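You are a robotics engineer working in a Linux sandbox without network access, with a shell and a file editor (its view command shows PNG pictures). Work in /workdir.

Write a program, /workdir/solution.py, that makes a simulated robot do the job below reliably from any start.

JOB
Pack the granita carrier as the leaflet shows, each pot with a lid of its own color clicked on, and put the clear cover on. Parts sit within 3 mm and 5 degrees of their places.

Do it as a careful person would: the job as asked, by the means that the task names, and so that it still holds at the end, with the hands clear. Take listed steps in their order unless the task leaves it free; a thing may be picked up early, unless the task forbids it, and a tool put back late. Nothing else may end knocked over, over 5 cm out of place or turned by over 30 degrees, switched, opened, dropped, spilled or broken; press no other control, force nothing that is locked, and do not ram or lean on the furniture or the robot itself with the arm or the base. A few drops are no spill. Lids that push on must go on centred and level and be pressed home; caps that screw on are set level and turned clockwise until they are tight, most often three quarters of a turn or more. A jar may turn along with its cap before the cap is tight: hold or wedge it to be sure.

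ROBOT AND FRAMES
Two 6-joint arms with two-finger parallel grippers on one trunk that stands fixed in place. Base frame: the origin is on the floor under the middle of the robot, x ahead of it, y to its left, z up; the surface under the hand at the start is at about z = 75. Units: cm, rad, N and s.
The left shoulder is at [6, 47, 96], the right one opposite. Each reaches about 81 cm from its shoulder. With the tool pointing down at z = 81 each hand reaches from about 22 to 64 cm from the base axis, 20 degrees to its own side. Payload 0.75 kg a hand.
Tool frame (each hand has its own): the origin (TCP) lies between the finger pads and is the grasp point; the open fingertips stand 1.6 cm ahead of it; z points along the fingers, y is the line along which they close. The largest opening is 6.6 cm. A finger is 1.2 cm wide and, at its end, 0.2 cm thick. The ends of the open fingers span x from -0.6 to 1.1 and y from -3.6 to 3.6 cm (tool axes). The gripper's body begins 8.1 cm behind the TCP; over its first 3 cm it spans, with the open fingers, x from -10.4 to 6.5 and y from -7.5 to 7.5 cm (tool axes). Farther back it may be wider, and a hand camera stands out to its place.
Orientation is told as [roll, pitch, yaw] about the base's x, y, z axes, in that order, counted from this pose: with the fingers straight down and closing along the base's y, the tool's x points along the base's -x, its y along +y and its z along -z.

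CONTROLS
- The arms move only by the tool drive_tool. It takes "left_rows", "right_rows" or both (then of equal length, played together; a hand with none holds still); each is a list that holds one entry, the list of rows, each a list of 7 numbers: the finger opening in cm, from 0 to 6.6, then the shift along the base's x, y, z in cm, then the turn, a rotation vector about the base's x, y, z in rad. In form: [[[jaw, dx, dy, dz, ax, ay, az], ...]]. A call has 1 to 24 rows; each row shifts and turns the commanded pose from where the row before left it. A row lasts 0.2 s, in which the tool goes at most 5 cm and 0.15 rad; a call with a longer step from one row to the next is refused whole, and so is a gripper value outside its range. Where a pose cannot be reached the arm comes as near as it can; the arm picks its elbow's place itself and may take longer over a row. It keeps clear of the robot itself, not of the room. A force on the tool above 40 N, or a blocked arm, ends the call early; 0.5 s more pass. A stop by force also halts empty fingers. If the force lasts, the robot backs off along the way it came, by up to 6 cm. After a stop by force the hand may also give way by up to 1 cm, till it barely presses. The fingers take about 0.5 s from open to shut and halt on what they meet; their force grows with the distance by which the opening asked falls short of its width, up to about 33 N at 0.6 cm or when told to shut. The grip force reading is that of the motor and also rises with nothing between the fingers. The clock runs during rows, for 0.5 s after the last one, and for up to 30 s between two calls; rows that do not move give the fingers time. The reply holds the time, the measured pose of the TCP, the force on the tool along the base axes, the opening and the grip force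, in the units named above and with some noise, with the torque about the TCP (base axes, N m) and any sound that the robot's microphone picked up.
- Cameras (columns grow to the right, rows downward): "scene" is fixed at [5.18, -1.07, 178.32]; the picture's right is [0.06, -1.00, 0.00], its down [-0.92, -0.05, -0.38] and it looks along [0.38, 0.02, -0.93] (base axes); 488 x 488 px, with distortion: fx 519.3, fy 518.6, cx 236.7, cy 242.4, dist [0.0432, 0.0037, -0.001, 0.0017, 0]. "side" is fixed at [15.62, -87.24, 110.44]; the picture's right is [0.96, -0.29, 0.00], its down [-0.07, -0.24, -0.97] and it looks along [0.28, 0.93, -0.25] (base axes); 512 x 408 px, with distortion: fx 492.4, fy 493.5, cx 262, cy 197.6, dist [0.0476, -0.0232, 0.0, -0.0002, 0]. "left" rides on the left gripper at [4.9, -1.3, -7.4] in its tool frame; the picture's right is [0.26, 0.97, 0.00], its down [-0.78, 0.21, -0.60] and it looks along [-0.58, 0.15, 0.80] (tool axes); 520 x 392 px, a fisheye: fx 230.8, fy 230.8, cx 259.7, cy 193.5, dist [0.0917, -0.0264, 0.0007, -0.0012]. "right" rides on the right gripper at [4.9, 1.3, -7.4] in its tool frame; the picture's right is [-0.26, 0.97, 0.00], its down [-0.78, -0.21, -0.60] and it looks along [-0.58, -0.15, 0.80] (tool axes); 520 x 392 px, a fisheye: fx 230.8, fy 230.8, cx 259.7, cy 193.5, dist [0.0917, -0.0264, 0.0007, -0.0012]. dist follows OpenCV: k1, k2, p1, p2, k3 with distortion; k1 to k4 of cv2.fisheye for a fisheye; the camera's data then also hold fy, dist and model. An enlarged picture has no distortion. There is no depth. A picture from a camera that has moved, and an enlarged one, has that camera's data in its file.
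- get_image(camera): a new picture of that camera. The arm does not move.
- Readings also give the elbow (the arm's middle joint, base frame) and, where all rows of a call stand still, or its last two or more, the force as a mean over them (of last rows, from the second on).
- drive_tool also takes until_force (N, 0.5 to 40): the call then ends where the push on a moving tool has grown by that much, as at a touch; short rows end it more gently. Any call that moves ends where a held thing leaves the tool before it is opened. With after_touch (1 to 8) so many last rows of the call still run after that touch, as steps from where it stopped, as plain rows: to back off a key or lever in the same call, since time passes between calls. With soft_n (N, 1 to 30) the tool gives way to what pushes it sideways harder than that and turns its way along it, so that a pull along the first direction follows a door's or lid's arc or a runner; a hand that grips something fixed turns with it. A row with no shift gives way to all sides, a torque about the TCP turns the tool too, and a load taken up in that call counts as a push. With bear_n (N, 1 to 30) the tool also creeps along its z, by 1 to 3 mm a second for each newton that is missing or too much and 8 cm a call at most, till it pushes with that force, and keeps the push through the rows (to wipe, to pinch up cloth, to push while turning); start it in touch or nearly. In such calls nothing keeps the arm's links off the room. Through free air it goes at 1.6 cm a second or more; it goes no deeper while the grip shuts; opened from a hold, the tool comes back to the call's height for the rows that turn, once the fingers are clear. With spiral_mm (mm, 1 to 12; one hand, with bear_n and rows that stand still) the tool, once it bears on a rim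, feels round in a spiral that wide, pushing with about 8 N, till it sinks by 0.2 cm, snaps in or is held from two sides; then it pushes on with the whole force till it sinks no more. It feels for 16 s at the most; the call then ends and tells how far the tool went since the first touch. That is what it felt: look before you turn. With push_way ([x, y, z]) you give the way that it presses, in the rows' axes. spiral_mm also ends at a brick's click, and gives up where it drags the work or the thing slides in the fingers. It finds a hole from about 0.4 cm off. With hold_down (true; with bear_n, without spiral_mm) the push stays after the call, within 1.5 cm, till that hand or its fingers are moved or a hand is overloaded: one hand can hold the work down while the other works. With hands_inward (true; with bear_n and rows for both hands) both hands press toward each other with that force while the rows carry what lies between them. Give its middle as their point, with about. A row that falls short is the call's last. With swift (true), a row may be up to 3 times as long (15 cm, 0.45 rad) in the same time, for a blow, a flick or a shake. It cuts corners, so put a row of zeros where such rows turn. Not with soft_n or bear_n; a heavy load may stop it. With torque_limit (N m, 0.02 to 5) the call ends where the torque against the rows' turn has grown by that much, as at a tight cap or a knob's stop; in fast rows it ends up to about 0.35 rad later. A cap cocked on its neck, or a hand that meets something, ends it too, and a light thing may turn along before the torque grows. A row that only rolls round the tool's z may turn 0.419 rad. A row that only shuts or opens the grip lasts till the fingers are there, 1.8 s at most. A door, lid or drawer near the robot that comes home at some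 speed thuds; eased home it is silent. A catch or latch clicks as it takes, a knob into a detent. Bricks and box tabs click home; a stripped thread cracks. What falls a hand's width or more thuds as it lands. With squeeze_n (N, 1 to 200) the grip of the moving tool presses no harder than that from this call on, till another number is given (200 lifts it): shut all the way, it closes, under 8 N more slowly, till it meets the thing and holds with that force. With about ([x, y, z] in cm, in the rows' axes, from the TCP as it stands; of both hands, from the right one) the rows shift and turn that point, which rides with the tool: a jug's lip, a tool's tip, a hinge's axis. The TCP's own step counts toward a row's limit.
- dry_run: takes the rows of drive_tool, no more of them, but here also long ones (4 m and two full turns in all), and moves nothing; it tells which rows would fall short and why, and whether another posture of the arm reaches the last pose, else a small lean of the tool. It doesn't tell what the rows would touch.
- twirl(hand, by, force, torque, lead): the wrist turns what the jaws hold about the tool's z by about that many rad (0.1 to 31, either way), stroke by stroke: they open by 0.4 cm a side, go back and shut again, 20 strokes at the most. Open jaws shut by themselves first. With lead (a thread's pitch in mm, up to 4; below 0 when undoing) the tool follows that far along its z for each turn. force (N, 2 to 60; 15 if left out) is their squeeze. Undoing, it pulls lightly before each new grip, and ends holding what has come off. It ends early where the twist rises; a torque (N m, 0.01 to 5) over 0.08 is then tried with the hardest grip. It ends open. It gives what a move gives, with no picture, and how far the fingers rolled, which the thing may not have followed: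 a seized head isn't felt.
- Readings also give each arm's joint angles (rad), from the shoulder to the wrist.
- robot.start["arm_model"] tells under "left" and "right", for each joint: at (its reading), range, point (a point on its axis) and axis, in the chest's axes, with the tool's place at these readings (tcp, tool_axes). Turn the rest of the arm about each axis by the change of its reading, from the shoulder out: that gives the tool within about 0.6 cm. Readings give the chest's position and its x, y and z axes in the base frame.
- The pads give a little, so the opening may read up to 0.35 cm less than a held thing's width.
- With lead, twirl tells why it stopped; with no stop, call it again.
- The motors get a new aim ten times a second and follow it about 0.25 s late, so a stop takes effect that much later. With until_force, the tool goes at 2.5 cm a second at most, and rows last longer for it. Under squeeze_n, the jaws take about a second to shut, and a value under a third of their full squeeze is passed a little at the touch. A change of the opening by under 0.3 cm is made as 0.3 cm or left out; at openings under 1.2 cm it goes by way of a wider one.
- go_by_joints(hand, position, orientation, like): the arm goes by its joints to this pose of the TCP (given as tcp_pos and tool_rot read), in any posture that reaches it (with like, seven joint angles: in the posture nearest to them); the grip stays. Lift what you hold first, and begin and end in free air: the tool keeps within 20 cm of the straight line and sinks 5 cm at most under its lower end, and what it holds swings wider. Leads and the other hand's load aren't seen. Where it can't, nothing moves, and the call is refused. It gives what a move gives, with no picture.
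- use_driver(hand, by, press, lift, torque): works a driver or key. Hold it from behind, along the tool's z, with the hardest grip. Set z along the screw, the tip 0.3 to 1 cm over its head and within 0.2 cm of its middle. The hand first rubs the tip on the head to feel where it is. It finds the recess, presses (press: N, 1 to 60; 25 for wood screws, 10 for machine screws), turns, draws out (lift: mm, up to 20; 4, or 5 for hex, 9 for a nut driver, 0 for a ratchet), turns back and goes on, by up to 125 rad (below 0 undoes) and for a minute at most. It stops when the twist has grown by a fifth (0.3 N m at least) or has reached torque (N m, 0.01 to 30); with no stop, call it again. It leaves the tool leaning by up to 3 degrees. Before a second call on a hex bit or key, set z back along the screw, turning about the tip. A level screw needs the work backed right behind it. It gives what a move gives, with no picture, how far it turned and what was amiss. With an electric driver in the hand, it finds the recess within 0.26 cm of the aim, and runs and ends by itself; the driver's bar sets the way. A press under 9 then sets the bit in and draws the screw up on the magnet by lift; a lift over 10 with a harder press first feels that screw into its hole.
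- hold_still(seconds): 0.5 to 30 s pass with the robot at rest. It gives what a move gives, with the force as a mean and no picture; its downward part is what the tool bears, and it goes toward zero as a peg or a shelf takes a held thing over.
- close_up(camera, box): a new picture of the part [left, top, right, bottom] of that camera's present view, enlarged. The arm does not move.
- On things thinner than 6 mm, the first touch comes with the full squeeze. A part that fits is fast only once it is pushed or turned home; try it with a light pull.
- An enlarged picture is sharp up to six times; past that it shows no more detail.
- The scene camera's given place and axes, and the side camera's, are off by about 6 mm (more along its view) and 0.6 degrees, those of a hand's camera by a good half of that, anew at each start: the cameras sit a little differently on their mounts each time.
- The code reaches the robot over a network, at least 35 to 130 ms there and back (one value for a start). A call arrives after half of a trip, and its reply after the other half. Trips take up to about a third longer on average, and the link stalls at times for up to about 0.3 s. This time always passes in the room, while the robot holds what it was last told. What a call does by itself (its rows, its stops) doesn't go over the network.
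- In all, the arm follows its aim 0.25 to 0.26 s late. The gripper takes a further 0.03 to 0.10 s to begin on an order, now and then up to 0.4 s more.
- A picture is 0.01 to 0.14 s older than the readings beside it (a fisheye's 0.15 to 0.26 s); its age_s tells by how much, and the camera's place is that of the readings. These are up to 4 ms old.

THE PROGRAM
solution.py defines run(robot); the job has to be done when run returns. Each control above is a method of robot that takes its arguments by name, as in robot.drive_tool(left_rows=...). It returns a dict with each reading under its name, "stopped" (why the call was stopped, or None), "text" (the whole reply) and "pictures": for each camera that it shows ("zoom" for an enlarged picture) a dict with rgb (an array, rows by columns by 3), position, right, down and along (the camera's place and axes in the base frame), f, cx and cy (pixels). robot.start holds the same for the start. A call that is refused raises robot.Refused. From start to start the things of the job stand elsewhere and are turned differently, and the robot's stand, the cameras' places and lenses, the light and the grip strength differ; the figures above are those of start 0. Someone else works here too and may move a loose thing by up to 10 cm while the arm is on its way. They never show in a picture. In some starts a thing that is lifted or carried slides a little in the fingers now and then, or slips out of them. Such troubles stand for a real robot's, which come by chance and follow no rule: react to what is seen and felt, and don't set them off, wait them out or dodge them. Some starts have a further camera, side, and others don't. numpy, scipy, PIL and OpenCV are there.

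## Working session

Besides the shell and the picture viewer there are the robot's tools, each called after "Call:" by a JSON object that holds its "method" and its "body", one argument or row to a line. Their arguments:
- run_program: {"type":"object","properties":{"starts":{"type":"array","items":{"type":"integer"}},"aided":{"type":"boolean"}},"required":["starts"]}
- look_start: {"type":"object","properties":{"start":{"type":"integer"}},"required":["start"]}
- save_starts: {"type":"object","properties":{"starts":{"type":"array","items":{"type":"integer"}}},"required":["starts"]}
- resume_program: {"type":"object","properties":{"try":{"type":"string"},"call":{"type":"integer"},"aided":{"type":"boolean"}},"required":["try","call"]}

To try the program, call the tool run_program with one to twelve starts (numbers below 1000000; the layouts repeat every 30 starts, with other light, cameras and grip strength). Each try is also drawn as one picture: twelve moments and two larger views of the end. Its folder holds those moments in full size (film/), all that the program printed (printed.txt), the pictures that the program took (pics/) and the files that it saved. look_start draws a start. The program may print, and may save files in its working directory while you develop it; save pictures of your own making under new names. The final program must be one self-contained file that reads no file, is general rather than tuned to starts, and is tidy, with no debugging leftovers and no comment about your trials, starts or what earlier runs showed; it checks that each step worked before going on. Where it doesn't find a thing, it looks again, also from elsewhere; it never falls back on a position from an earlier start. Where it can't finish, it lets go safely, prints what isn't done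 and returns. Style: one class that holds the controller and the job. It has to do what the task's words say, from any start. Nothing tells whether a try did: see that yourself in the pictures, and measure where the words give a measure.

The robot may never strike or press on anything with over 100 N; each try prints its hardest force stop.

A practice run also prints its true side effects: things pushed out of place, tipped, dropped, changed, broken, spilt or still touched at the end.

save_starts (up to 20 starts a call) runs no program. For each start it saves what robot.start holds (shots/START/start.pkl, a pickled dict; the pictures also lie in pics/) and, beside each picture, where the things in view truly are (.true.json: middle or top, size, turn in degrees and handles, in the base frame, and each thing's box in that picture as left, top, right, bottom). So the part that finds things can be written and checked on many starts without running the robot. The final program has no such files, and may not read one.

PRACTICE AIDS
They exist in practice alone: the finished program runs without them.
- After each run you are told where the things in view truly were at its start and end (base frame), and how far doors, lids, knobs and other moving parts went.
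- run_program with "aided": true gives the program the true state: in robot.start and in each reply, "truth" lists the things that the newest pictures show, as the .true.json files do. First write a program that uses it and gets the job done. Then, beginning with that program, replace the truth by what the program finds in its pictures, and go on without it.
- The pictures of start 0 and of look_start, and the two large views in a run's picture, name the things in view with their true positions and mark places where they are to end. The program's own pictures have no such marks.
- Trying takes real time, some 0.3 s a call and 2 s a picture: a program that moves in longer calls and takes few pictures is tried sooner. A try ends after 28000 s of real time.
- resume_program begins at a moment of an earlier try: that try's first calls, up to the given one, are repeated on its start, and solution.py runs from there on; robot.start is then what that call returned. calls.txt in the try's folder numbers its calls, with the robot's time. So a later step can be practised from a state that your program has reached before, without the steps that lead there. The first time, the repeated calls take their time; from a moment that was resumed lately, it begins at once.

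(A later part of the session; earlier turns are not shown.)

```bash
cd /workdir && cat runs/052_start153/printed.txt && cp solution.py good_052.py && cat src/i_planning.py
```

```text
Gave up: no hand can bring the green pot to its place. Not packed: green pot, green lid, red lid, red lid, yellow lid, yellow lid, green lid, cover.

    # ------------------------------------------------------------------------
    # Planning: which hand takes which thing how, and whether by way of a spot that both hands reach
    # ------------------------------------------------------------------------

    def stop(self, thing, seat, opening, slant=np.eye(4)):
        """Per arm and grip, what it costs to hold a thing at a seat, and how the thing is then turned.

        rest is what it will cost to go on from there.
        """
        T = world(seat)
        obstacles = [other for other in self.obstacles(thing, thing.original)
                     if other.name in ("leaflet", "carrier", "cover", "rack") or norm(world(other)[:2, 3] - T[:2, 3]) < 28]
        costs, turns = zip(*(hold_costs(arm, thing, T @ slant, opening, seat.depth + 1, obstacles) for arm in self.arms))
        return Record(thing=thing, seat=seat, opening=opening, cost=np.array(costs) + seat.cost,
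                      turns=slant @ np.array(turns), rest=0.0)

    def entries(self, thing, seat):
        """The poses in which a thing can be let go for its seat: in it, a pot a little higher, a slab tilted in its mouth."""
        yield seat
        for height in (0.6, 1.2) if thing.name == "pot" else ():
            yield make_seat(raised(seat.T, height), seat.parent, seat.depth - height, cost=1 + height, home=seat)
        for tilt in (8, 14, 20) if thing.name in ("spoon packet", "freezer pack") else ():
            side = np.sign(apply(inverse(world(seat)), (0, 0, TABLE))[1])
            edge = (0, side * thing.width / 2, 0)
            mouth = pose(np.add(edge, (0, side * (0.07 - 0.55 * np.tan(tilt * DEG)), 2.45)), (-side * tilt * DEG, 0, 0))
            yield make_seat(seat.T @ mouth @ pose(np.negative(edge)), seat.parent, 0.75, cost=0.5 + tilt / 20, home=seat)

    def free_spots(self, thing, lying):
        """Seats where a thing can wait: for a divider in the rack, for others on the table, for a lid also on the rack."""
        if "divider" in thing.name:
            slots = [make_seat(planar(x, y, 1.2), self.rack, 0.75) for name, x, y in RACK_SLOTS if name == thing.name]
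            others = [world(other)[:3, 3] for other in self.all_of(thing.name)]
            return [slot for slot in slots if norm(others - world(slot)[:3, 3]).min() > 1.5]
        shelves = [self.rack.T @ planar(x, *RAILS) for x in (-6, -3, 3, 6) if thing.name == "lid" and not self.rack.lost]
        others = self.obstacles(thing, thing.original, self.rack)
        return self.table_spots(thing, lying) + [make_seat(T, depth=1.0, cost=0.7) for T in shelves
                                                 if clearance(T, thing.points, others)[0] > 0.9]

    def inner_spots(self, margin):
        """Points of the table that lie so far within the area where the things first stood."""
        spots = AREA[::4, ::4].reshape(-1, 2)
        return spots[(spots @ self.border[:, :2].T + self.border[:, 2]).max(1) < -margin]

    def table_spots(self, thing, lying):
        """Free places among the things on the table: some that both hands reach, and some for each hand."""
        spots = self.inner_spots(1.5)
        reaches = np.array([norm(spots - arm.shoulder[:2]) for arm in self.arms])
        rests = [planar(0, 0, 0, yaw) for yaw in np.arange(6 if thing.period else 1) * np.pi / 6]
        rests += [planar(0, 0, 0, yaw) @ POT_LYING for yaw in np.arange(6 * lying) * np.pi / 3]
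        chosen = []
        for rest in rests:
            poses, points = np.array([pose((x, y, TABLE)) @ rest for x, y in spots]), apply(rest, thing.points)
            room = clearance(poses, thing.points[points[:, 2] < 3][::2], self.obstacles(thing, thing.original), 3.0)
            beyond = (points[::9, None, :2] + spots) @ self.border[:, :2].T + self.border[:, 2]
            fits = (room > 0.9) & (beyond < 1.5).all((0, 2))
            for reach, count in zip((reaches.max(0), *reaches), (2, 1, 1) if thing.period or tilt_of(rest) else (10, 3, 3)):
                cost = np.where(fits & (reach < 76), np.maximum(reach, 54) / 4 + reaches.max(0) / 20 - room, np.inf)
                for _ in range(count):
                    if np.isfinite(cost.min()):
                        chosen.append(make_seat(poses[cost.argmin()], depth=1.0))
                        fits &= norm(spots - spots[cost.argmin()]) > 3
                        cost[~fits] = np.inf
        return chosen

    def starts(self, thing):
        """The ways to begin with a thing: as it is held, or with the fingers wide or narrow, and on a slab also aslant."""
        if is_held(thing):
            cost = np.array([[0 if arm.held is thing else np.inf] for arm in self.arms])
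            return [Record(thing=thing, opening=0, cost=cost, turns=np.tile(np.eye(4), (2, 1, 1, 1)))]
        ways = [(openings(thing)[1], 0, 0), (round(thing.width + 1, 1), 0, 0.7)]
        if thing.name in ("spoon packet", "freezer pack") and thing.parent is None:
            ways += [(round(thing.width + 1.6 + tilt / 16, 1), sign * tilt, 0.5 + tilt / 20)
                     for sign in SIGNS for tilt in (6, 12, 20, 28)]
        return [self.stop(thing, make_seat(world(thing), depth=2.0, cost=cost), opening,
                          pose((0, 0, thing.tips), (tilt * DEG, 0, 0)) @ pose((0, 0, -thing.tips)))
                for opening, tilt, cost in ways]

    def leg(self, here, there):
        """The best hand and grip from one stop to another. Two easy legs cost less than one hard one."""
        grips, costs = grips_of(here.thing)
        total = here.cost + there.cost + costs
        for arm, tried, place in here.thing.setbacks:
            if place is None or norm(place - world(there.seat)[:3, 3]) < 2.5:
                alike = np.einsum("nij,ij->n", grips[:, :3, :3], tried[:3, :3]) > 2.97
                total[[one is arm for one in self.arms]] += 0.4 + alike
        hand, grip = np.unravel_index(total.argmin(), total.shape)
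        return Record(cost=total.min() ** 2 + 4.5 + there.rest, thing=here.thing, arm=self.arms[hand], end=there.seat,
                      grip=grips[grip], opening=here.opening, turn=here.turns[hand, grip], end_turn=there.turns[hand, grip])

    def cheapest(self, starts, ends):
        return min(itertools.starmap(self.leg, itertools.product(starts, ends)), key=lambda leg: leg.cost)

    def plan(self, things, seat, spare=()):
        """The next leg on the cheapest way of one of some like things to a seat, which may lead over relay spots."""
        twin = make_thing(seat.name, seat.colour)
        twin.original = things[0] if len(things) == 1 else None
        mover, (narrow, wide) = things[0] if is_held(things[0]) else twin, openings(twin)
        starts = [start for thing in things for start in self.starts(thing)]
        best = self.cheapest(starts, [self.stop(mover, end, narrow) for end in self.entries(twin, seat)])
        if best.cost > 11 and not (np.isfinite(best.cost) and max(thing.relays for thing in things) > 2):
            ends = [self.stop(twin, end, narrow) for end in self.entries(twin, seat)]
            relays = [self.stop(twin, spot, wide) for spot in [*self.free_spots(twin, all(map(is_lying, things))), *spare]]
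            for onward in (ends, ends + relays):
                for relay in relays:
                    relay.rest = self.cheapest([relay], onward).cost
            if mover is not twin:
                relays = [Record(**vars(self.stop(mover, relay.seat, wide)) | dict(rest=relay.rest)) for relay in relays]
            best = min([best, self.cheapest(starts, relays)] if relays else [best], key=lambda leg: leg.cost)
        return best

    def list_seats(self, layout):
        """What goes where, in the leaflet's steps. Within a step, the places far from the left hand come first."""
        def seat(name, colour, x, y, z=FLOOR, yaw=0.0, depth=RIM - FLOOR):
            one = make_seat(planar(x, y, z, yaw), self.carrier, depth, name=name, colour=colour, filled=None)
            one.home = one
            return one

        steps = [[seat("long divider", None, 0, -1.1)],
                 [seat("short divider", None, 3 * s, -1.1, yaw=np.pi / 2) for s in SIGNS],
                 [seat("freezer pack", None, 10.2 * s, -1.1, yaw=np.pi / 2) for s in SIGNS],
                 [seat("spoon packet", None, 0, 6.0)],
                 [seat("pot", colour, *cell) for cell, colour in zip(CELLS, layout)],
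                 [seat("lid", colour, *cell, FLOOR + LID_SEAT, depth=0.7) for cell, colour in zip(CELLS, layout)],
                 [seat("cover", None, 0, 0, LEDGE, depth=RIM - LEDGE)]]
        return [sorted(step, key=lambda one: -norm(world(one)[:3, 3] - self.arms[0].shoulder)) for step in steps]
```

View /workdir/runs/052_start153/film.png

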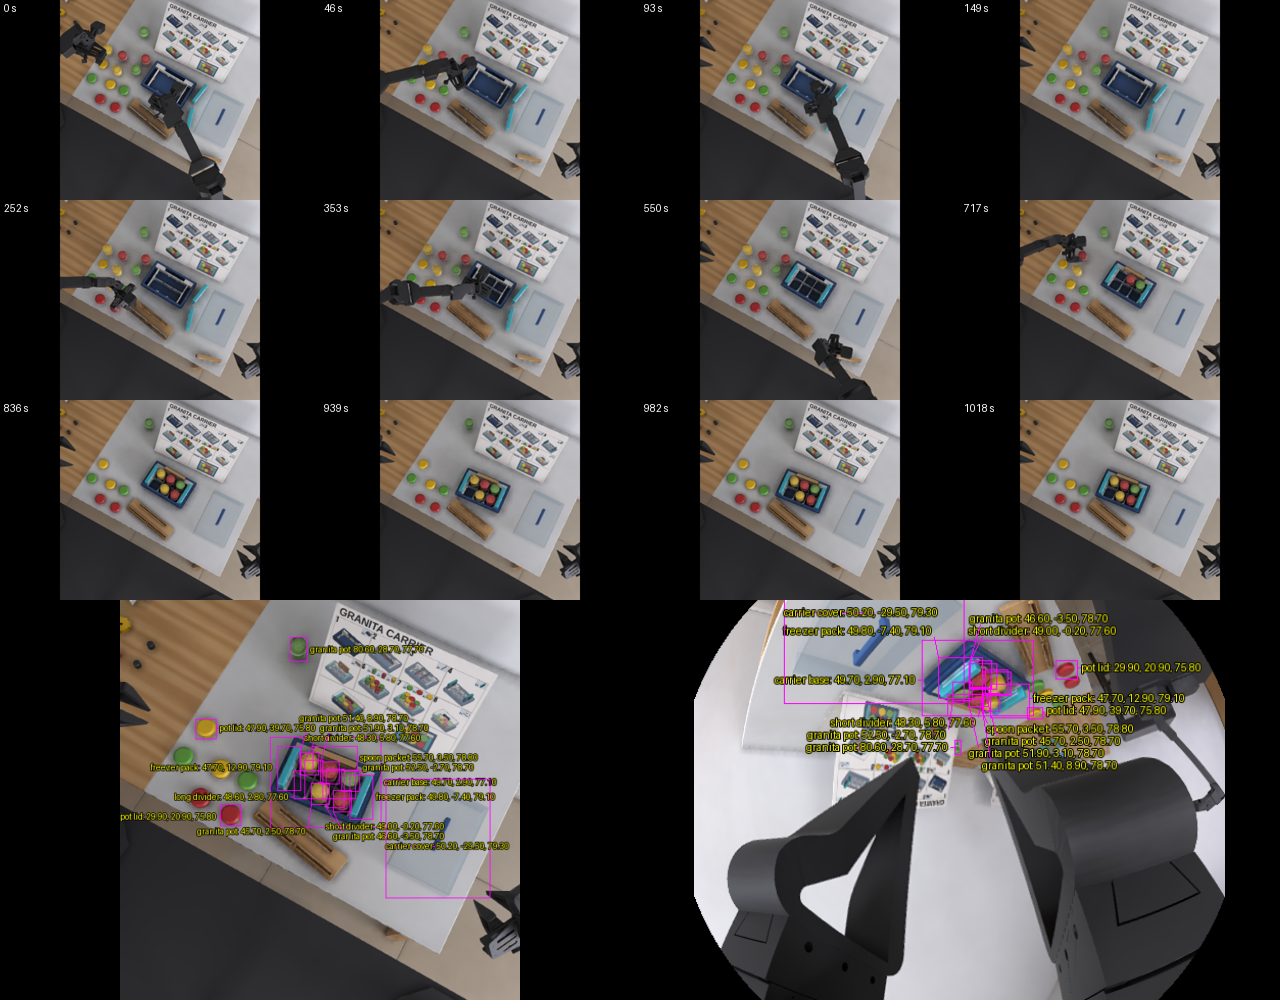

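```bash
cd /workdir && sed -n 420,560p solution.py; cat src/f_paths.py
```

```text
@functools.cache
def hand_body():
    return [block("black", (-2.3, 2.1), (-7.6, 7.6), (-10.8, -8.0)),
            block("black", (-12, -3), (-2.4, 2.4), (-14.2, -9.8)),
            block("black", (-3.3, 3.3), (-3.3, 3.3), (-23, -10.8))]


@functools.cache
def hand_points(opening):
    """Points on the fingers, on the gripper's body and on its camera."""
    camera = block("black", (4.6, 6.7), (-2.4, 2.4), (-9.4, -7.4))
    points = [skin(hand_body(), 2.4), skin([camera], 1.3)]
    for s in SIGNS:
        fine, coarse = skin(finger_tip(s), 0.4), skin(finger_tip(s) + finger_root(s), 1.3)
        points.append(np.r_[fine[fine[:, 2] > -1.0], coarse[coarse[:, 2] <= -1.0]] + (0, s * opening / 2, 0))
    return np.vstack(points)


@functools.cache
def limb(length):
    return [block("black", (-3.2, 3.2), (-3.6, 3.6), (-3, length + 3))]


def links(shoulder, q):
    """Poses of the six joints and of the tool."""
    origins = (shoulder, (0, 0, 0), UPPER_ARM, (0, 0, FOREARM), (0, 0, 0), (0, 0, 0))
    steps = [pose(origin, np.eye(3)[axis] * angle) for origin, axis, angle in zip(origins, JOINT_AXES, q)]
    return list(itertools.accumulate(steps + [pose((0, 0, HAND_LENGTH))], np.matmul))


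def forward(shoulder, q):
    return links(shoulder, q)[-1]


def jacobian(shoulder, q):
    *joints, tool = links(shoulder, q)
    axes = np.array([T[:3, axis] for T, axis in zip(joints, JOINT_AXES)])
    return np.c_[np.cross(axes, [tool[:3, 3] - T[:3, 3] for T in joints]), axes].T


def wrist_of(T):
    return T[..., :3, 3] - HAND_LENGTH * T[..., :3, 2]


def joints_for(shoulder, T):
    """Joint angles, with the elbow up and the wrist bent down, for one tool pose or a stack of them."""
    x, y, z = np.moveaxis(wrist_of(T) - shoulder, -1, 0)
    upper, crank = norm(UPPER_ARM), np.arctan2(UPPER_ARM[0], UPPER_ARM[2])
    bend = np.arccos(np.clip((x * x + y * y + z * z - upper ** 2 - FOREARM ** 2) / (2 * upper * FOREARM), -1, 1))
    waist = np.arctan2(y, x)
    pitch = np.arctan2(np.hypot(x, y), z) - np.arctan2(FOREARM * np.sin(bend), upper + FOREARM * np.cos(bend))
    forearm = Rotation.from_euler("ZY", np.c_[waist.ravel(), (pitch + bend).ravel()])
    M = forearm.inv().as_matrix().reshape(T[..., :3, :3].shape) @ T[..., :3, :3]
    return np.stack([waist, pitch - crank, bend + crank, np.arctan2(M[..., 1, 2], M[..., 0, 2]),
                     np.arccos(np.clip(M[..., 2, 2], -1, 1)), np.arctan2(M[..., 2, 1], -M[..., 2, 0])], -1)


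def leaning(heading, lean):
    """The tool with level jaws, its fingers leaning from straight down toward a heading."""
    return pose(turn=(0, 0, heading)) @ pose(turn=(0, np.pi - lean, 0))

# ----------------------------------------------------------------------------
# Cameras, and fitting the outlines of shapes to their pictures
# ----------------------------------------------------------------------------

def camera_pose(picture):
    T = np.eye(4)
    T[:3, :3] = Rotation.from_matrix(np.c_[picture["right"], picture["down"], picture["along"]]).as_matrix()
    T[:3, 3] = picture["position"]
    return T


def make_view(picture, camera):
    rgb = picture["rgb"].astype(np.float32)
    return Record(camera=camera, rgb=rgb, size=np.array(rgb.shape[1::-1]), dist=picture.get("dist"),
                  focal=np.array([picture["f"], picture.get("fy", picture["f"])]),
                  centre=np.array([picture["cx"], picture["cy"]]), fisheye=picture.get("model") == "fisheye",
                  tint=None, hues=None, only=None)


def fisheye_radius(k, angle):
    return angle * np.polyval([k[3], k[2], k[1], k[0], 1], angle ** 2)


def distorted(k, xy):
    x, y = xy[..., 0], xy[..., 1]
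    r2 = np.minimum(x * x + y * y, 1.0)
    gain = np.polyval([k[4], k[1], k[0], 1], r2)
    return np.stack([x * gain + 2 * k[2] * x * y + k[3] * (r2 + 2 * x * x),
                     y * gain + 2 * k[3] * x * y + k[2] * (r2 + 2 * y * y)], -1)


def project(view, points):
    """Pixels of points that are given in the camera's frame."""
    if view.fisheye:
        r = np.maximum(norm(points[..., :2]), 1e-9)
        angle = np.minimum(np.arctan2(r, points[..., 2]), 1.6)
        xy = points[..., :2] * (fisheye_radius(view.dist, angle) / r)[..., None]
    else:
        xy = points[..., :2] / np.maximum(points[..., 2:], 1e-3)
        if view.dist is not None:
            xy = distorted(view.dist, xy)
    return xy * view.focal + view.centre


def pixels(view, points):
    return project(view, apply(inverse(world(view.camera)), points))


def sight(view, uv):
    """Unit rays, in the base frame, through pixels."""
    xy = (uv - view.centre) / view.focal
    if view.fisheye:
        r, table = np.maximum(norm(xy), 1e-9), np.linspace(0, 1.6, 400)
        angle = np.interp(r, fisheye_radius(view.dist, table), table)
        rays = np.c_[xy * (np.sin(angle) / r)[:, None], np.cos(angle)]
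    else:
        ideal = xy
        for _ in range(0 if view.dist is None else 4):
            ideal = ideal + xy - distorted(view.dist, ideal)
        rays = np.c_[ideal, np.ones(len(xy))]
    return rays / norm(rays)[:, None] @ world(view.camera)[:3, :3].T


def in_picture(view, uv, margin=3):
    inside = ((uv > margin) & (uv < view.size - 1 - margin)).all(-1)
    return inside & (norm((uv - view.centre) / view.focal) < 1.12) if view.fisheye else inside


def outline(view, thing, things):
    """The visible outline points of a thing, and how the colour changes across each: in even light, shade and glint."""
    T, eye = world(thing), world(view.camera)[:3, 3]
    local_eye = apply(inverse(T), eye)
    rows = []
    for part in thing.shape:
        facing = np.einsum("nki,ni->nk", part.faces, local_eye - part.points) > 0
        rim = facing[:, 0] != facing[:, 1]
        rows.append(np.c_[part.points[rim], part.tangents[rim], part.faces[rim].sum(1), np.full(rim.sum(), part.paint)])
    rows = np.vstack(rows)
    rows = rows[in_picture(view, pixels(view, apply(T, rows[:, :3])))]


# ----------------------------------------------------------------------------
# Paths
# ----------------------------------------------------------------------------

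LEVER = np.array([1, 1, 1, 10, 10, 10])

# Views of the carrier for calibration: turn from the shoulder's bearing, lean, distance back, height
LOOKOUTS = ((0, 15, 14, 19), (0, 0, 17, 12), (-45, 10, 11, 15), (-35, 35, 12, 12), (0, 35, 10, 11),
            (40, 30, 10, 11), (45, 10, 14, 14))
FULL_REACH = 59.4


def load_of(q):
    """The share of its greatest load that the shoulder bears."""
    return max(0.64 * np.sin(q[1] + 0.196) + 0.36 * np.sin(q[1] + q[2]), 0.0)


def sag(q):
    """By how much the motors' aim has to lead the joints against the arm's weight."""
    return np.array([0, -25.5 * load_of(q), -7, 0, -1.2, 0]) / 1000


def friction_play(q):
    """How far the aim can go to either side of that before a joint follows."""
    return np.array([2.8, 4 + 13.3 * load_of(q), 6.4, 2.4, 2.6, 2.4]) / 1000


def within_reach(shoulder, T, reach=57.5):
    """The tool pose, drawn level toward the shoulder as far as is needed to reach it."""
    away = wrist_of(T) - shoulder
    excess = max(norm(away[:2]) - np.sqrt(max(reach ** 2 - away[2] ** 2, 0)), 0)
    return pose(np.r_[-excess * away[:2] / norm(away[:2]), 0]) @ T


def unrolled(T, bearing):
    """The tool pose, turned about the vertical so that its wrist needs no roll for an arm that has this bearing."""
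    return pose(turn=(0, 0, bearing - yaw_of(T @ pose(turn=(0, 0, np.pi / 2))) + np.pi / 2)) @ T


def half_way(shoulder, A, B, detour):
    """A pose between two others, nearer to the shoulder, in which the wrist is not rolled."""
    wrist = (wrist_of(A) + wrist_of(B)) / 2
    bearing = np.arctan2(*(wrist - shoulder)[1::-1])
    T = unrolled(A, bearing)
    T[:3, 3] = wrist - detour * np.array([np.cos(bearing), np.sin(bearing), 0]) + HAND_LENGTH * T[:3, 2]
    return T


def sweep(waypoints, pitch):
    """Tool poses along a path on which the wrist goes straight from each waypoint to the next."""
    poses = [waypoints[0]]
    for A, B in zip(waypoints, waypoints[1:]):
        shift, turn = wrist_of(B) - wrist_of(A), gap(A, B)[3:]
        count = int(max(norm(B[:3, 3] - A[:3, 3]) / pitch, norm(turn) / (0.035 * pitch))) + 1
        for share in np.arange(1, count + 1) / count:
            T = pose(turn=share * turn) @ A
            T[:3, 3] = wrist_of(A) + share * shift + HAND_LENGTH * T[:3, 2]
            poses.append(T)
    return np.array(poses)


def grips_of(thing):
    """The ways to hold a thing: tool poses in its frame, leaning along its length, and what each costs.

    A pot that has fallen over can also be taken from its side or its foot.
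    """
    if is_held(thing):
        return inverse(thing.T)[None], np.zeros(1)
    grips, costs = [], []
    leans = np.r_[0:61:7.5, 75:136:15] if thing.name == "pot" else np.r_[0:61:7.5]
    ends = finger_tip(1)[0].vertices[finger_tip(1)[0].vertices[:, 2] > 0]
    for lean, spot in itertools.product(leans, thing.spots):
        T = pose((-spot, 0, 0)) @ leaning(0, lean * DEG) @ pose(-PAD)
        grips.append(raised(T, thing.tips - apply(T, ends)[:, 2].min()))
        costs.append(0.5 * (min(lean, 60) / 45) ** 2 + 0.2 * (spot / 6) ** 2)
    return np.array(grips), np.array(costs)


def tipped(T, angles):
    """The poses of a held thing when it has turned in the fingers by some angles (degrees)."""
    return [pose(PAD, (0, angle * DEG, 0)) @ pose(-PAD) @ T for angle in angles]


def swing(thing):
    """Points, in the tool's frame, that a held thing may reach: it tips the more the farther from its middle it is held."""
    angle = 6 + 3 * abs(apply(inverse(thing.T), PAD)[0])
    return np.vstack([apply(T, thing.points) for T in tipped(thing.T, (-angle, angle))])


def turns_of(thing):
    """The turns about its own axis that leave a thing as it looks."""
    return np.array([pose(turn=(0, 0, yaw)) for yaw in np.arange(0, 2 * np.pi - 1e-6, thing.period or 10 * DEG)])


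def posture_cost(arm, tools, lift):
    """How awkward tool poses, and a straight lift from them, are for an arm; infinite where it can't do them."""
    q = joints_for(arm.shoulder, tools) - arm.offsets
    away = wrist_of(tools) - arm.shoulder
    stretch = np.maximum(norm(away), norm(away + (0, 0, lift)))
    cost = ((np.maximum(stretch - 52, 0) / 7) ** 2 + (np.maximum(stretch - 57, 0) / 2) ** 2
            + 0.05 * (q[..., 3] ** 2 + q[..., 5] ** 2) + np.interp(q[..., 4], (0.25, 0.42, 0.6), (3, 0.55, 0)))
    able = (stretch < FULL_REACH) & (q > JOINT_LOW).all(-1) & (q < JOINT_HIGH).all(-1) & (q[..., 4] > 0.25)
    return np.where(able & (tools[..., 2, 2] < -np.cos(70 * DEG)), cost, np.inf)


def hold_costs(arm, thing, T, opening, lift, obstacles):
    """For each grip of a thing at pose T: the least cost over the thing's turns, and the turn that has it."""
    tools = (T @ turns_of(thing))[None] @ grips_of(thing)[0][:, None]
    cost = posture_cost(arm, tools, lift)
    cost[(tools[..., 2, :3] @ hand_points(opening).T + tools[..., 2, 3:]).min(-1) < TABLE + 0.2] = np.inf
    able = np.isfinite(cost)
    if able.any() and obstacles:
        room = clearance(tools[able], hand_points(opening), obstacles, 1.2)
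        room = np.minimum(room, clearance(raised(tools[able], 3), hand_points(opening)[::2], obstacles, 1.2))
        cost[able] += np.where(room > 0.15, 2 * (1 - room / 1.2) ** 2, np.inf)
    return cost.min(1), turns_of(thing)[cost.argmin(1)]
```

```bash
cd /workdir && cat src/j_handling.py src/k_job.py
```

```text
    # ------------------------------------------------------------------------
    # Taking and placing
    # ------------------------------------------------------------------------

    def hover(self, arm, T, height):
        return within_reach(arm.shoulder, raised(T, height), FULL_REACH - 0.1)

    def descend(self, arm, goal, point, step, steer=0.6, push=0.5):
        """Lowers a point of the tool in steps, straight above where it is in the goal pose, till it is there or rests.

        It rests when it has stayed behind its aim by push (cm). Returns how far above the goal it is.
        """
        bias, owed = arm.bias, 0.0
        for _ in range(40):
            error = apply(goal, point) - apply(arm.tool.T, point)
            if error[2] > -0.08 or owed > push:
                break
            drop, aim = min(step, 0.2) if owed > 0.2 else np.clip(-error[2], 0.15, step), arm.aim[2, 3]
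            if self.nudge(arm, np.r_[np.clip(steer * error[:2], -0.6 * drop, 0.6 * drop), -drop], point):
                break
            sunk = apply(goal, point)[2] - error[2] - apply(arm.tool.T, point)[2]
            owed = max(0.0, owed + np.clip(aim - arm.aim[2, 3], 0, drop) - 1.3 * sunk)
            bias = bias if owed > 0.1 else arm.bias
        arm.bias = bias
        return apply(arm.tool.T, point)[2] - apply(goal, point)[2]

    def locate(self, arm, thing):
        """Finds with the hand's camera exactly where a thing stands that the hand is about to take."""
        base, view = chain(thing)[-1], self.picture(arm.camera)
        if base is thing or not thing.period or thing.name == "cover":
            mover = thing if thing.name == "cover" else base
            free, targets = [(mover, sliding(mover, 0.6, 4 * (mover is thing)))], [thing]
        else:
            free = [(base, sliding(base, 0.6, 4)), (thing, spread([0.3, 0.05, 0], [4, 0, 0.5]))]
            targets = [base, thing]
        arm.tool.T = arm.reckoned
        result = self.observe(arm, [view], targets, free, (24, 12, 6, 3))
        if result.share[0] < 0.35:
            raise Failed(f"the {label(base)} is not where it was")
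        gone = [other for other in self.missed(view)
                if norm(gap(arm.tool.T, other.T)[:2]) < 20 and not among(other, [self.rack, *self.doubted])]
        if gone:
            self.doubted += gone
            raise Failed(f"the {label(gone[0])} seems to have been moved")

    def grip(self, leg):
        """Goes to a thing and closes the fingers on it."""
        arm, thing = leg.arm, leg.thing

        def grasp():
            T = world(thing)
            upright = planar(*apply(T, (0, 0, thing.tips))[:2], T[2, 3], yaw_of(T))
            return (T if is_lying(thing) else upright) @ leg.turn @ leg.grip

        arm.jaw, depth = leg.opening, grip_depth(thing)
        self.travel(arm, self.hover(arm, grasp(), depth + 4))
        self.locate(arm, thing)
        self.move(arm, [self.hover(arm, grasp(), depth + 0.8)], 1.2)
        self.locate(arm, thing)
        if leg.opening < thing.width + 1.2:
            self.align(arm, raised(grasp(), depth + 0.2), PAD)
        if self.descend(arm, grasp(), PAD, 0.7, 0.8) > 0.5:
            raise Failed(f"the fingers met something beside the {label(thing)}")
        self.set_jaw(arm, 0, 6, squeeze_n=thing.squeeze)
        offset = apply(inverse(arm.tool.T), apply(grasp(), PAD)) - PAD
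        self.note("gripped", offset, arm.width)
        if not self.grips(arm, thing):
            raise Failed(f"the fingers did not close on the {label(thing)}")
        thing.T, thing.parent, arm.held = pose(offset * [1, 0, 1]) @ inverse(leg.grip), arm.tool, thing

    @staticmethod
    def grips(arm, thing):
        return -min(0.45, 0.6 * thing.width) < arm.width - thing.width < 0.3

    def watch(self, arm, seat):
        """Measures where the hand is against the seat, and how the held thing lies in the fingers."""
        thing, bases = arm.held, chain(seat.parent)[::-1]
        if not self.grips(arm, thing):
            raise Failed(f"the {label(thing)} has slipped out")
        views = [self.picture(arm.camera)]
        free = list(zip(bases, (STAYING if thing.name == "cover" else SHIFTING, spread([0.06, 0.06, 0], 0))))
        if bases:
            points = np.r_[mark(bases[0]), mark(thing)]
            views.append(self.zoom(self.scene, points))
            if seat.parent is self.carrier and is_slab(thing):
                views += self.side_views(points)
            if self.observe(arm, views, bases, free, (20, 10, 5)).share[0] < (0.25 if thing.name == "cover" else 0.45):
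                raise Failed(f"the {label(bases[0])} is not where it was")
        play, outcomes = spread([0.12, 0.08, 0.12], [2, 1.2, 2 * (thing.period > 0)]), []
        believed = thing.T
        slid = [believed @ pose(shift) for shift in ((0, 0, -1.2), (1.2, 0, 0), (-1.2, 0, 0))]
        for thing.T in tipped(believed, (0, 12, -12, 24, -24)) + slid:
            find_slide(views, thing, self.in_sight())
            result = fit(views, [thing], self.in_sight(), [(thing, play)], (6,))
            outcomes.append((result.share[0] * np.sqrt(result.found[0]) * (1 if outcomes else 1.35), thing.T))
            if result.share[0] > 0.76 and len(outcomes) == 1:
                break
        thing.T = max(outcomes, key=lambda outcome: outcome[0])[1]
        self.note("slide", twist(inverse(believed) @ thing.T), np.array([one[0] for one in outcomes]))
        if self.observe(arm, views, [thing, *bases], [(thing, play), *free], (6, 4, 3)).share[0] < 0.35:
            thing.T = believed
            raise Failed(f"the {label(thing)} can't be made out in the fingers")

    def align(self, arm, goal, point):
        """Shifts the tool till a point of it is where it is in the goal pose."""
        for _ in range(6):
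            error = apply(goal, point) - apply(arm.tool.T, point)
            if norm(error[:2]) < 0.06 and error[2] > -0.2:
                break
            self.nudge(arm, np.r_[0.7 * error[:2], np.clip(0.6 * error[2], -0.4, 0.1)], point)

    @staticmethod
    def goal(leg, height=0.0):
        """The tool pose that holds the thing so far above the end of its leg."""
        return raised(world(leg.end), height) @ leg.end_turn @ inverse(leg.thing.T)

    def error(self, leg):
        """The shift and turn by which the held thing is off the end of its leg."""
        return gap(world(leg.end) @ leg.end_turn, world(leg.thing))

    def line_up(self, leg):
        """Brings the held thing exactly over the mouth of its seat."""
        arm, depth = leg.arm, leg.end.depth
        self.move(arm, [self.goal(leg, depth + 1.4)], 1.0)
        self.watch(arm, leg.end)
        mouth = self.goal(leg, depth)
        if norm(wrist_of(mouth) - arm.shoulder) > FULL_REACH + 0.5 or joints_for(arm.shoulder, mouth)[4] < 0.18:
            raise Failed(f"the {label(leg.thing)} has turned in the fingers")
        self.move(arm, [self.goal(leg, depth + 1.4), self.goal(leg, depth + 0.7)], 0.36)
        self.align(arm, self.goal(leg, depth + 0.2), leg.thing.T[:3, 3])
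        self.note("aligned", self.error(leg))

    def slide_in(self, leg):
        """Lowers the held thing into a close seat. True if it is home, or so far in that it can be let go."""
        arm, thing, depth = leg.arm, leg.thing, leg.end.depth
        self.line_up(leg)
        if self.descend(arm, self.goal(leg, max(depth - 1.0, 0)), thing.T[:3, 3], 0.16) < 0.3:
            self.descend(arm, self.goal(leg, -0.15), thing.T[:3, 3], 0.45, push=0.45)
        error = self.error(leg)
        self.note("down", error, arm.force)
        if 0.3 < error[2] < depth - 1.1:
            self.watch(arm, leg.end)
            ends = apply(inverse(world(leg.end)) @ world(thing), [(s * thing.points[:, 0].max(), 0, 0) for s in SIGNS])
            self.note("part way", ends[0], ends[1])
            return (ends[:, 2] < depth - 0.7).all() and (abs(ends[:, 1]) < 0.25).all()
        return error[2] < (0.45 if leg.end.parent is self.rack else 0.3) and norm(error[:2]) < 0.35

    def set_in(self, leg):
        """Lowers a pot to just above the floor of its cell, since a push on the floor would make it stray."""
        arm, foot = leg.arm, leg.thing.T[:3, 3]
        self.move(arm, [self.goal(leg, leg.end.depth + 0.7)], 1.0)
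        self.align(arm, self.goal(leg, leg.end.depth), foot)
        if self.descend(arm, self.goal(leg, 0.3), foot, 0.6, push=0.6) > 0.4:
            return False
        self.align(arm, self.goal(leg, 0.1), foot)
        self.note("down", self.error(leg), arm.force)
        return True

    def click_on(self, leg):
        """Sets the held lid on its pot and presses a little past the snap. The pot turns it level in the fingers."""
        arm, lid = leg.arm, leg.thing
        self.line_up(leg)
        goal, foot = self.goal(leg), lid.T[:3, 3]
        height = self.descend(arm, raised(goal, 0.1), foot, 0.16, push=0.4)
        self.note("down", self.error(leg), arm.force)
        if height > 0.3:
            return False
        self.clicked, bias = False, arm.bias
        for _ in range(24):
            last, error = self.clicked, apply(goal, foot) - apply(arm.tool.T, foot)
            stopped = self.nudge(arm, np.r_[np.clip(error[:2], -0.25, 0.25), -0.45], foot)
            if stopped or last or arm.force[2] > 36 or error[2] > 0.5:
                break
        self.note("press", (apply(arm.tool.T, foot) - apply(goal, foot)) * 10, arm.force, self.clicked)
        lid.T, arm.bias = inverse(arm.tool.T) @ planar(*world(lid)[:3, 3], yaw_of(world(lid))), bias
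        self.relax(arm)
        return self.clicked

    def centre(self, arm, pot):
        """Carries a pot, by the lid that is fast on it, to the middle of its cell."""
        foot = apply(arm.held.T, (0, 0, -LID_SEAT))
        middle = apply(self.carrier.T, (*cell_of(pot), FLOOR + 0.15))
        goal = pose(middle - apply(arm.tool.T, foot)) @ arm.tool.T
        for _ in range(3):
            rise = apply(goal, foot)[2] - apply(arm.tool.T, foot)[2]
            if rise > 0.03:
                self.nudge(arm, np.array([0, 0, min(rise + 0.1, 0.3)]), foot)
        self.align(arm, goal, foot)
        self.note("centred", (apply(arm.tool.T, foot) - middle) * 10)
        pot.T = planar(*apply(inverse(self.carrier.T) @ arm.tool.T, foot)[:2], FLOOR)

    def put(self, leg):
        """Carries the held thing to the end of its leg and lets go of it there.

        A divider is aimed a little short: its near end slides in past an edge, where its far end would tip up.
        """
        arm, thing, seat = leg.arm, leg.thing, leg.end
        leg.end_turn = leg.end_turn @ pose((-0.035 * ("divider" in thing.name), 0, 0))
        tops = [world(other)[2, 3] + other.height for other in self.obstacles() if among(chain(seat)[-1], chain(other))]
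        level, goal = world(seat)[2, 3], self.goal(leg)
        droop = level - apply(goal, swing(thing))[:, 2].min()
        self.travel(arm, self.hover(arm, goal, max([seat.depth + 1, *(tops - level)]) + max(1, 0.6 * droop)))
        self.watch(arm, seat)
        if seat.parent is None:
            self.move(arm, [self.goal(leg, 1.0)], 1.0)
            if placed := self.descend(arm, self.goal(leg, 0.3), thing.T[:3, 3], 0.35, push=0.7) < 0.4:
                self.descend(arm, self.goal(leg, -0.3), thing.T[:3, 3], 0.25, push=0.35)
        else:
            insert = dict(pot=self.set_in, lid=self.click_on).get(thing.name, self.slide_in)
            for _ in range(3):
                if placed := insert(leg):
                    break
                self.move(arm, [raised(arm.tool.T, seat.depth + 1.0 - self.error(leg)[2])], 0.6)
        if not placed:
            raise Failed(f"the {label(thing)} did not go into place")
        if thing.name == "lid" and seat.parent:
            self.centre(arm, seat.parent)
        self.let_go(arm, seat.parent, seat.T[2, 3])

    def let_go(self, arm, parent, level):
        """Opens the fingers and withdraws them, for a slab in the carrier a little aside to where its face shows."""
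        thing = arm.held
        thing.T, thing.parent, arm.held = (inverse(world(parent)) if parent else np.eye(4)) @ world(thing), parent, None
        if is_lying(thing):
            thing.T = planar(*apply(thing.T, (0, 0, 2.7))[:2], TABLE, np.arctan2(*thing.T[1::-1, 2])) @ POT_LYING
        elif parent is None:
            thing.T = planar(*thing.T[:2, 3], level, yaw_of(thing.T))
        elif not thing.period:
            thing.T = planar(0, 0, LID_SEAT) if thing.name == "lid" else planar(*thing.T[:2, 3], FLOOR)
        self.set_jaw(arm, openings(thing)[0], 4)
        above = self.hover(arm, arm.tool.T, grip_depth(thing) + 2.5)
        aside = within_reach(arm.shoulder, above @ pose((0, -3 * arm.side, 0)), FULL_REACH - 0.1)
        free = thing.period and clearance(aside, hand_points(round(arm.jaw, 1)), self.obstacles())[0] > 1
        self.move(arm, [above, aside] if free and parent is self.carrier else [above], 0.8)

    def inspect(self, arm, thing, seat):
        """Measures how a slab or the cover lies in its seat. Returns how high its highest end stands above its place."""
        nominal = min(seat.T @ turns_of(thing), key=lambda T: norm(gap(T, thing.T)[3:]))
        views, outcomes = [self.picture(arm.camera), self.zoom(self.scene, mark(self.carrier))], []
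        if self.covered():
            self.observe(arm, views, [self.carrier], [], (6, 3))
        elif self.observe(arm, views, [self.carrier], [(self.carrier, SHIFTING)], (12, 6, 3)).share[0] < 0.45:
            raise Failed("the carrier has moved")
        else:
            views += self.side_views(mark(self.carrier))
        for thing.T in (thing.T, *(raised(nominal, height) for height in (0, 0.7, 1.4, 2.1))):
            result = fit(views, [thing], self.in_sight(), [(thing, thing.play)], (8, 5, 3))
            outcomes.append((result.found[0] * result.share[0] ** 2, thing.T))
        thing.T = max(outcomes, key=lambda outcome: outcome[0])[1]
        self.note("RESULT", gap(nominal, thing.T), np.array([(a, 10 * gap(nominal, T)[2]) for a, T in outcomes]).ravel().round(1))
        self.show(views, [thing, self.carrier])
        return (apply(thing.T, thing.points) - apply(nominal, thing.points))[:, 2].max()

    def press_home(self, arm, thing):
        """Presses with the shut fingertips on a slab's top, toward its higher end."""
        tip = finger_tip(1)[0].vertices * [1, 0, 1]
        tip = tip[apply(arm.tool.T, tip)[:, 2].argmin()]
        top = apply(world(thing), (np.clip(100 * thing.T[2, 0], -3, 3), 0, thing.height))
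        goal = pose(top - apply(arm.tool.T, tip)) @ arm.tool.T
        self.set_jaw(arm, 0, 4, squeeze_n=5)
        self.move(arm, [raised(goal, 1.0)], 0.8)
        self.align(arm, raised(goal, 0.3), tip)
        self.descend(arm, raised(goal, FLOOR - thing.T[2, 3] - 0.3), tip, 0.3, push=0.9)
        self.note("pressed", (apply(arm.tool.T, tip) - top) * 10, arm.force)
        above = self.hover(arm, goal, 2.5)
        self.move(arm, [above], 0.8)
        self.set_jaw(arm, 3, 3, squeeze_n=200)

    def note(self, *args):
        pass

    def show(self, *args):
        pass

    # ------------------------------------------------------------------------
    # The job
    # ------------------------------------------------------------------------

    def prepare(self):
        """Finds the things, calibrates the arms on the carrier, and reads the leaflet."""
        self.scene = self.make_camera("scene")
        for thing in self.on_table():
            lose(thing)
        for arm in self.arms:
            arm.sightings = []
            self.park(arm)
            self.find_fingers(arm)
        self.survey()
        layout = read_layout(self.zoom(self.scene, mark(self.leaflet)), self.leaflet)
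        if sorted(layout) != sorted(2 * FLAVOURS):
            raise Failed("the leaflet can't be read")
        before = self.carrier.T
        for arm in self.arms:
            self.calibrate(arm)
        self.park(arm)
        self.tie_scene(before)
        feet = [apply(thing.T, thing.points[thing.points[:, 2] < 1]) for thing in self.on_table()]
        self.border = ConvexHull(np.vstack(feet)[:, :2]).equations
        self.steps = self.list_seats(layout)

    def overreach(self, shift=np.eye(4)):
        """By how much the carrier, also after a shift, stands farther away than is handy.

        That counts for the nearer hand, and for the wrist of the hand that will bring the cover.
        """
        T, shoulders = shift @ self.carrier.T, np.array([arm.shoulder[:2] for arm in self.arms])
        beside_cover = shoulders[norm(shoulders - world(self.all_of("cover")[0])[:2, 3]).argmin()]
        wrists = apply(T, [(18 * s, 0, 0) for s in SIGNS])[:, :2]
        return max(norm(shoulders - T[:2, 3]).min() - 64, norm(wrists - beside_cover).min() - 55.3)

    def draw_near(self):
        """Pulls the carrier nearer, as far as there is room, by its front wall, which is held like a divider."""
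        self.empty_hands()
        self.carrier.tries += 1
        side, free = np.sign(apply(inverse(self.carrier.T), (0, 0, TABLE))[1]), []
        for angle in np.arange(-45, 46, 15) * DEG:
            way = side * self.carrier.T[:3, :2] @ (np.sin(angle), np.cos(angle))
            pulls = np.array([pose(length * way) for length in np.arange(0, 11, 0.5)])
            room = clearance(pulls @ self.carrier.T, self.carrier.points, self.obstacles(self.carrier), 3.0)
            free += list(pulls[np.cumprod(room >= np.minimum(np.maximum.accumulate(room) - 0.3, 2.0)) > 0])
        pull = min(free, key=lambda shift: max(self.overreach(shift), -2) + 0.2 * norm(shift[:3, 3]))
        wall = make_thing("long divider", None, planar(0, 7.4 * side, 1.9), self.carrier)
        here = self.stop(wall, make_seat(world(wall), depth=2.0), 2.8)
        leg = self.leg(here, here)
        self.note("draw", pull[:2, 3], leg.cost)
        if pull[:3, 3].any() and np.isfinite(leg.cost):
            arm, grasp = leg.arm, world(wall) @ leg.turn @ leg.grip
            arm.jaw = leg.opening
            self.travel(arm, self.hover(arm, grasp, 4))
            self.observe(arm, [self.picture(arm.camera)], [self.carrier], [(self.carrier, SHIFTING)], (20, 10, 5))
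            grasp = world(wall) @ leg.turn @ leg.grip
            if self.descend(arm, grasp, PAD, 0.7, 0.8) < 0.5:
                self.set_jaw(arm, 0, 6, squeeze_n=25)
                start = arm.tool.T
                self.move(arm, [pull @ start], 0.4)
                self.align(arm, pull @ start, PAD)
                self.carrier.T = pull @ self.carrier.T
                self.set_jaw(arm, leg.opening, 4)
            self.move(arm, [self.hover(arm, arm.tool.T, 4)], 0.8)
            self.survey()

    def recover(self):
        """After a mishap: takes stock of what the hands hold, clears them away and looks at everything anew."""
        for arm in self.arms:
            if arm.held and not self.grips(arm, arm.held):
                lose(arm.held)
                arm.held = None
            if not arm.held and not arm.parked:
                self.set_jaw(arm, max(arm.jaw, arm.width + 0.6), 3)
        self.survey(thorough=self.mishaps % 3 == 0)

    def carry(self, leg):
        """Brings a thing over one leg. A hand and grip that fail are less likely to be chosen again."""
        self.note("leg", label(leg.thing), leg.arm.hand, np.arccos(-leg.grip[2, 2]) / DEG, leg.cost, world(leg.end)[:3, 3])
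        place = None
        try:
            if not is_held(leg.thing):
                self.grip(leg)
                self.move(leg.arm, [self.hover(leg.arm, leg.arm.tool.T, 3.5)], 0.8)
            place = world(leg.end)[:3, 3]
            self.put(leg)
        except Failed:
            leg.thing.setbacks.append((leg.arm, leg.grip, place))
            raise
        leg.thing.relays += leg.end.home is None
        self.doubted = []

    def set_down(self, arm):
        """Puts what a hand holds on the handiest free spot."""
        ends = [self.stop(arm.held, spot, openings(arm.held)[0]) for spot in self.free_spots(arm.held, is_lying(arm.held))]
        if not ends or not np.isfinite((leg := self.cheapest(self.starts(arm.held), ends)).cost):
            raise Failed(f"there is no place to put the {label(arm.held)} down")
        self.carry(leg)

    def empty_hands(self):
        for arm in self.arms:
            if arm.held:
                self.set_down(arm)

    def candidates(self, seat):
        """The things that could fill a seat; but one that is in a hand or astray in the carrier is dealt with first."""
        packed = [one.filled for step in self.steps for one in step]
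        loose = [thing for thing in self.all_of(seat.name, seat.colour) if not (among(thing, packed) or world(thing)[2, 3] < 0)]
        return [thing for thing in loose if is_held(thing)] or [thing for thing in loose if thing.parent is self.carrier] or loose

    def pack(self, seat):
        """One leg toward filling a seat."""
        if not (things := self.candidates(seat)):
            raise Failed(f"no {label(seat)} is to be found")
        pots = [pot for pot in self.all_of("pot") if pot.parent is self.carrier]
        if seat.name == "lid" and seat.parent is self.carrier:
            seat.parent = min(pots, key=lambda pot: norm(pot.T[:2, 3] - seat.T[:2, 3]))
            seat.T = planar(0, 0, LID_SEAT)
        cells = [make_seat(one.T, one.parent, one.depth) for one in self.steps[self.done] if one.name == "pot"
                 and one is not seat and all(norm(pot.T[:2, 3] - one.T[:2, 3]) > 3 for pot in pots)]
        leg = self.plan(things, seat, cells)
        if not np.isfinite(leg.cost):
            self.empty_hands()
            if self.mishaps and self.carrier.tries < 4 and self.overreach() > -1:
                self.draw_near()
            raise Failed(f"no hand can bring the {label(seat)} to its place")
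        self.carry(leg)
        if leg.end.home and (not leg.thing.period or self.settle(leg.arm, leg.thing, seat)):
            seat.filled, self.mishaps = leg.thing, 0

    def settle(self, arm, thing, seat):
        """Makes sure that a slab or the cover is fully down. One that stays up is taken again, twice at most."""
        for _ in range(0 if thing.name == "cover" else 3):
            if self.inspect(arm, thing, seat) < 0.3:
                return True
            self.press_home(arm, thing)
        thing.tries += 1
        return self.inspect(arm, thing, seat) < (0.55 if thing.name == "cover" else 0.3) or thing.tries > 2

    def review(self, seats):
        """Measures from above, with the hands away, where the things of some seats are, and whether they are all there."""
        for arm in self.arms:
            self.park(arm)
        view, things = self.zoom(self.scene, mark(self.carrier)), [seat.filled for seat in seats]
        movers = [thing.parent if thing.name == "lid" else thing for thing in things]
        free = [(self.carrier, STAYING if self.covered() else SHIFTING), *((thing, thing.play) for thing in movers)]
        result = fit([view], [self.carrier, *things], self.in_sight(), free, (10, 5, 3))
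        self.show([view], [self.carrier, *things])
        self.note("REVIEW", result.share, np.array([thing.T[:3, 3] for thing in movers]).ravel())
        if result.share[0] < 0.45 and not self.covered():
            raise Failed("the carrier has moved")
        for seat, thing, share in zip(seats, things, result.share[1:]):
            if share < 0.4 and (thing.paint == "grey" or judge(view, thing, self.in_sight()).match < 0.45):
                lose(thing)
                seat.filled = None
                raise Failed(f"the {label(thing)} is not in its place")

    def recentre(self, lid):
        """Takes a pot by its lid and moves it to the middle of its cell."""
        pot = lid.parent
        pot.tries += 1
        places = (pot.T, planar(*cell_of(pot), FLOOR))
        stops = [self.stop(lid, make_seat(T @ lid.T, self.carrier, 0.7, cost), openings(lid)[0]) for cost, T in enumerate(places)]
        leg = min((self.leg(stop, stop) for stop in stops), key=lambda leg: leg.cost)
        self.note("recentre", label(lid), pot.T[:2, 3], leg.cost)
        if np.isfinite(leg.cost):
            self.grip(leg)
            self.centre(leg.arm, pot)
            self.let_go(leg.arm, pot, LID_SEAT)

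    def advance(self):
        """Does the next piece of work. Pots are trued up after each lid, while the fingers still have room."""
        if not self.steps:
            return self.prepare()
        if self.carrier.tries < 2 and self.overreach() > 4 and not self.covered():
            return self.draw_near()
        step, idle = self.steps[self.done], not any(arm.held for arm in self.arms)
        filled, empty = ([seat for seat in step if (seat.filled is None) == wanted] for wanted in (False, True))
        if not empty or filled and step[0].name == "lid" and idle:
            self.review(filled)
            for lid in (seat.filled for seat in filled if seat.name == "lid"):
                if lid.parent.tries < 3 and norm(lid.parent.T[:2, 3] - cell_of(lid.parent)) > 0.16 + 0.02 * lid.parent.tries:
                    return self.recentre(lid)
        if empty:
            return self.pack(empty[0])
        self.done += 1

    def lay_down(self, arm):
        """The last resort: lowers what a hand holds, as it hangs, onto the freest part of the table, and lets go."""
        points = np.r_[apply(arm.held.T, arm.held.points), hand_points(6.6)]
        level = TABLE - apply(leaning(0, 15 * DEG), points)[:, 2].min()
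        tools = np.array([pose((*spot, level)) @ leaning(np.arctan2(*(spot - arm.shoulder[:2])[::-1]), 15 * DEG)
                          for spot in self.inner_spots(5.0)])
        goal = tools[np.argmax(clearance(tools, points, self.obstacles(), 5.0) - posture_cost(arm, tools, 8))]
        self.travel(arm, raised(goal, 8))
        self.descend(arm, raised(goal, -3), PAD, 0.5)
        self.let_go(arm, None, TABLE)

    def wind_up(self):
        """Puts down what a hand still holds, and takes both hands away."""
        for arm, release in itertools.product(self.arms, (self.set_down, self.lay_down)):
            try:
                if arm.held and self.grips(arm, arm.held):
                    release(arm)
                self.park(arm)
            except (Failed, self.robot.Refused) as reason:
                print(f"Clearing the {arm.hand} hand: {reason}.")

    def run(self):
        """Works through the steps. After a mishap it takes stock and goes on, unless mishaps keep coming."""
        upset = None
        while (not self.steps or self.done < len(self.steps)) and self.mishaps <= PATIENCE:
            try:
                if upset and self.steps:
                    self.recover()
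                upset = None
                self.advance()
            except (Failed, self.robot.Refused) as reason:
                self.note("FAILED", reason)
                upset, self.mishaps = reason, self.mishaps + 1
        self.wind_up()
        if upset:
            left = [label(seat) for step in self.steps for seat in step if seat.filled is None]
            print(f"Gave up: {upset}. Not packed: {', '.join(left) if self.steps else 'everything'}.")
```

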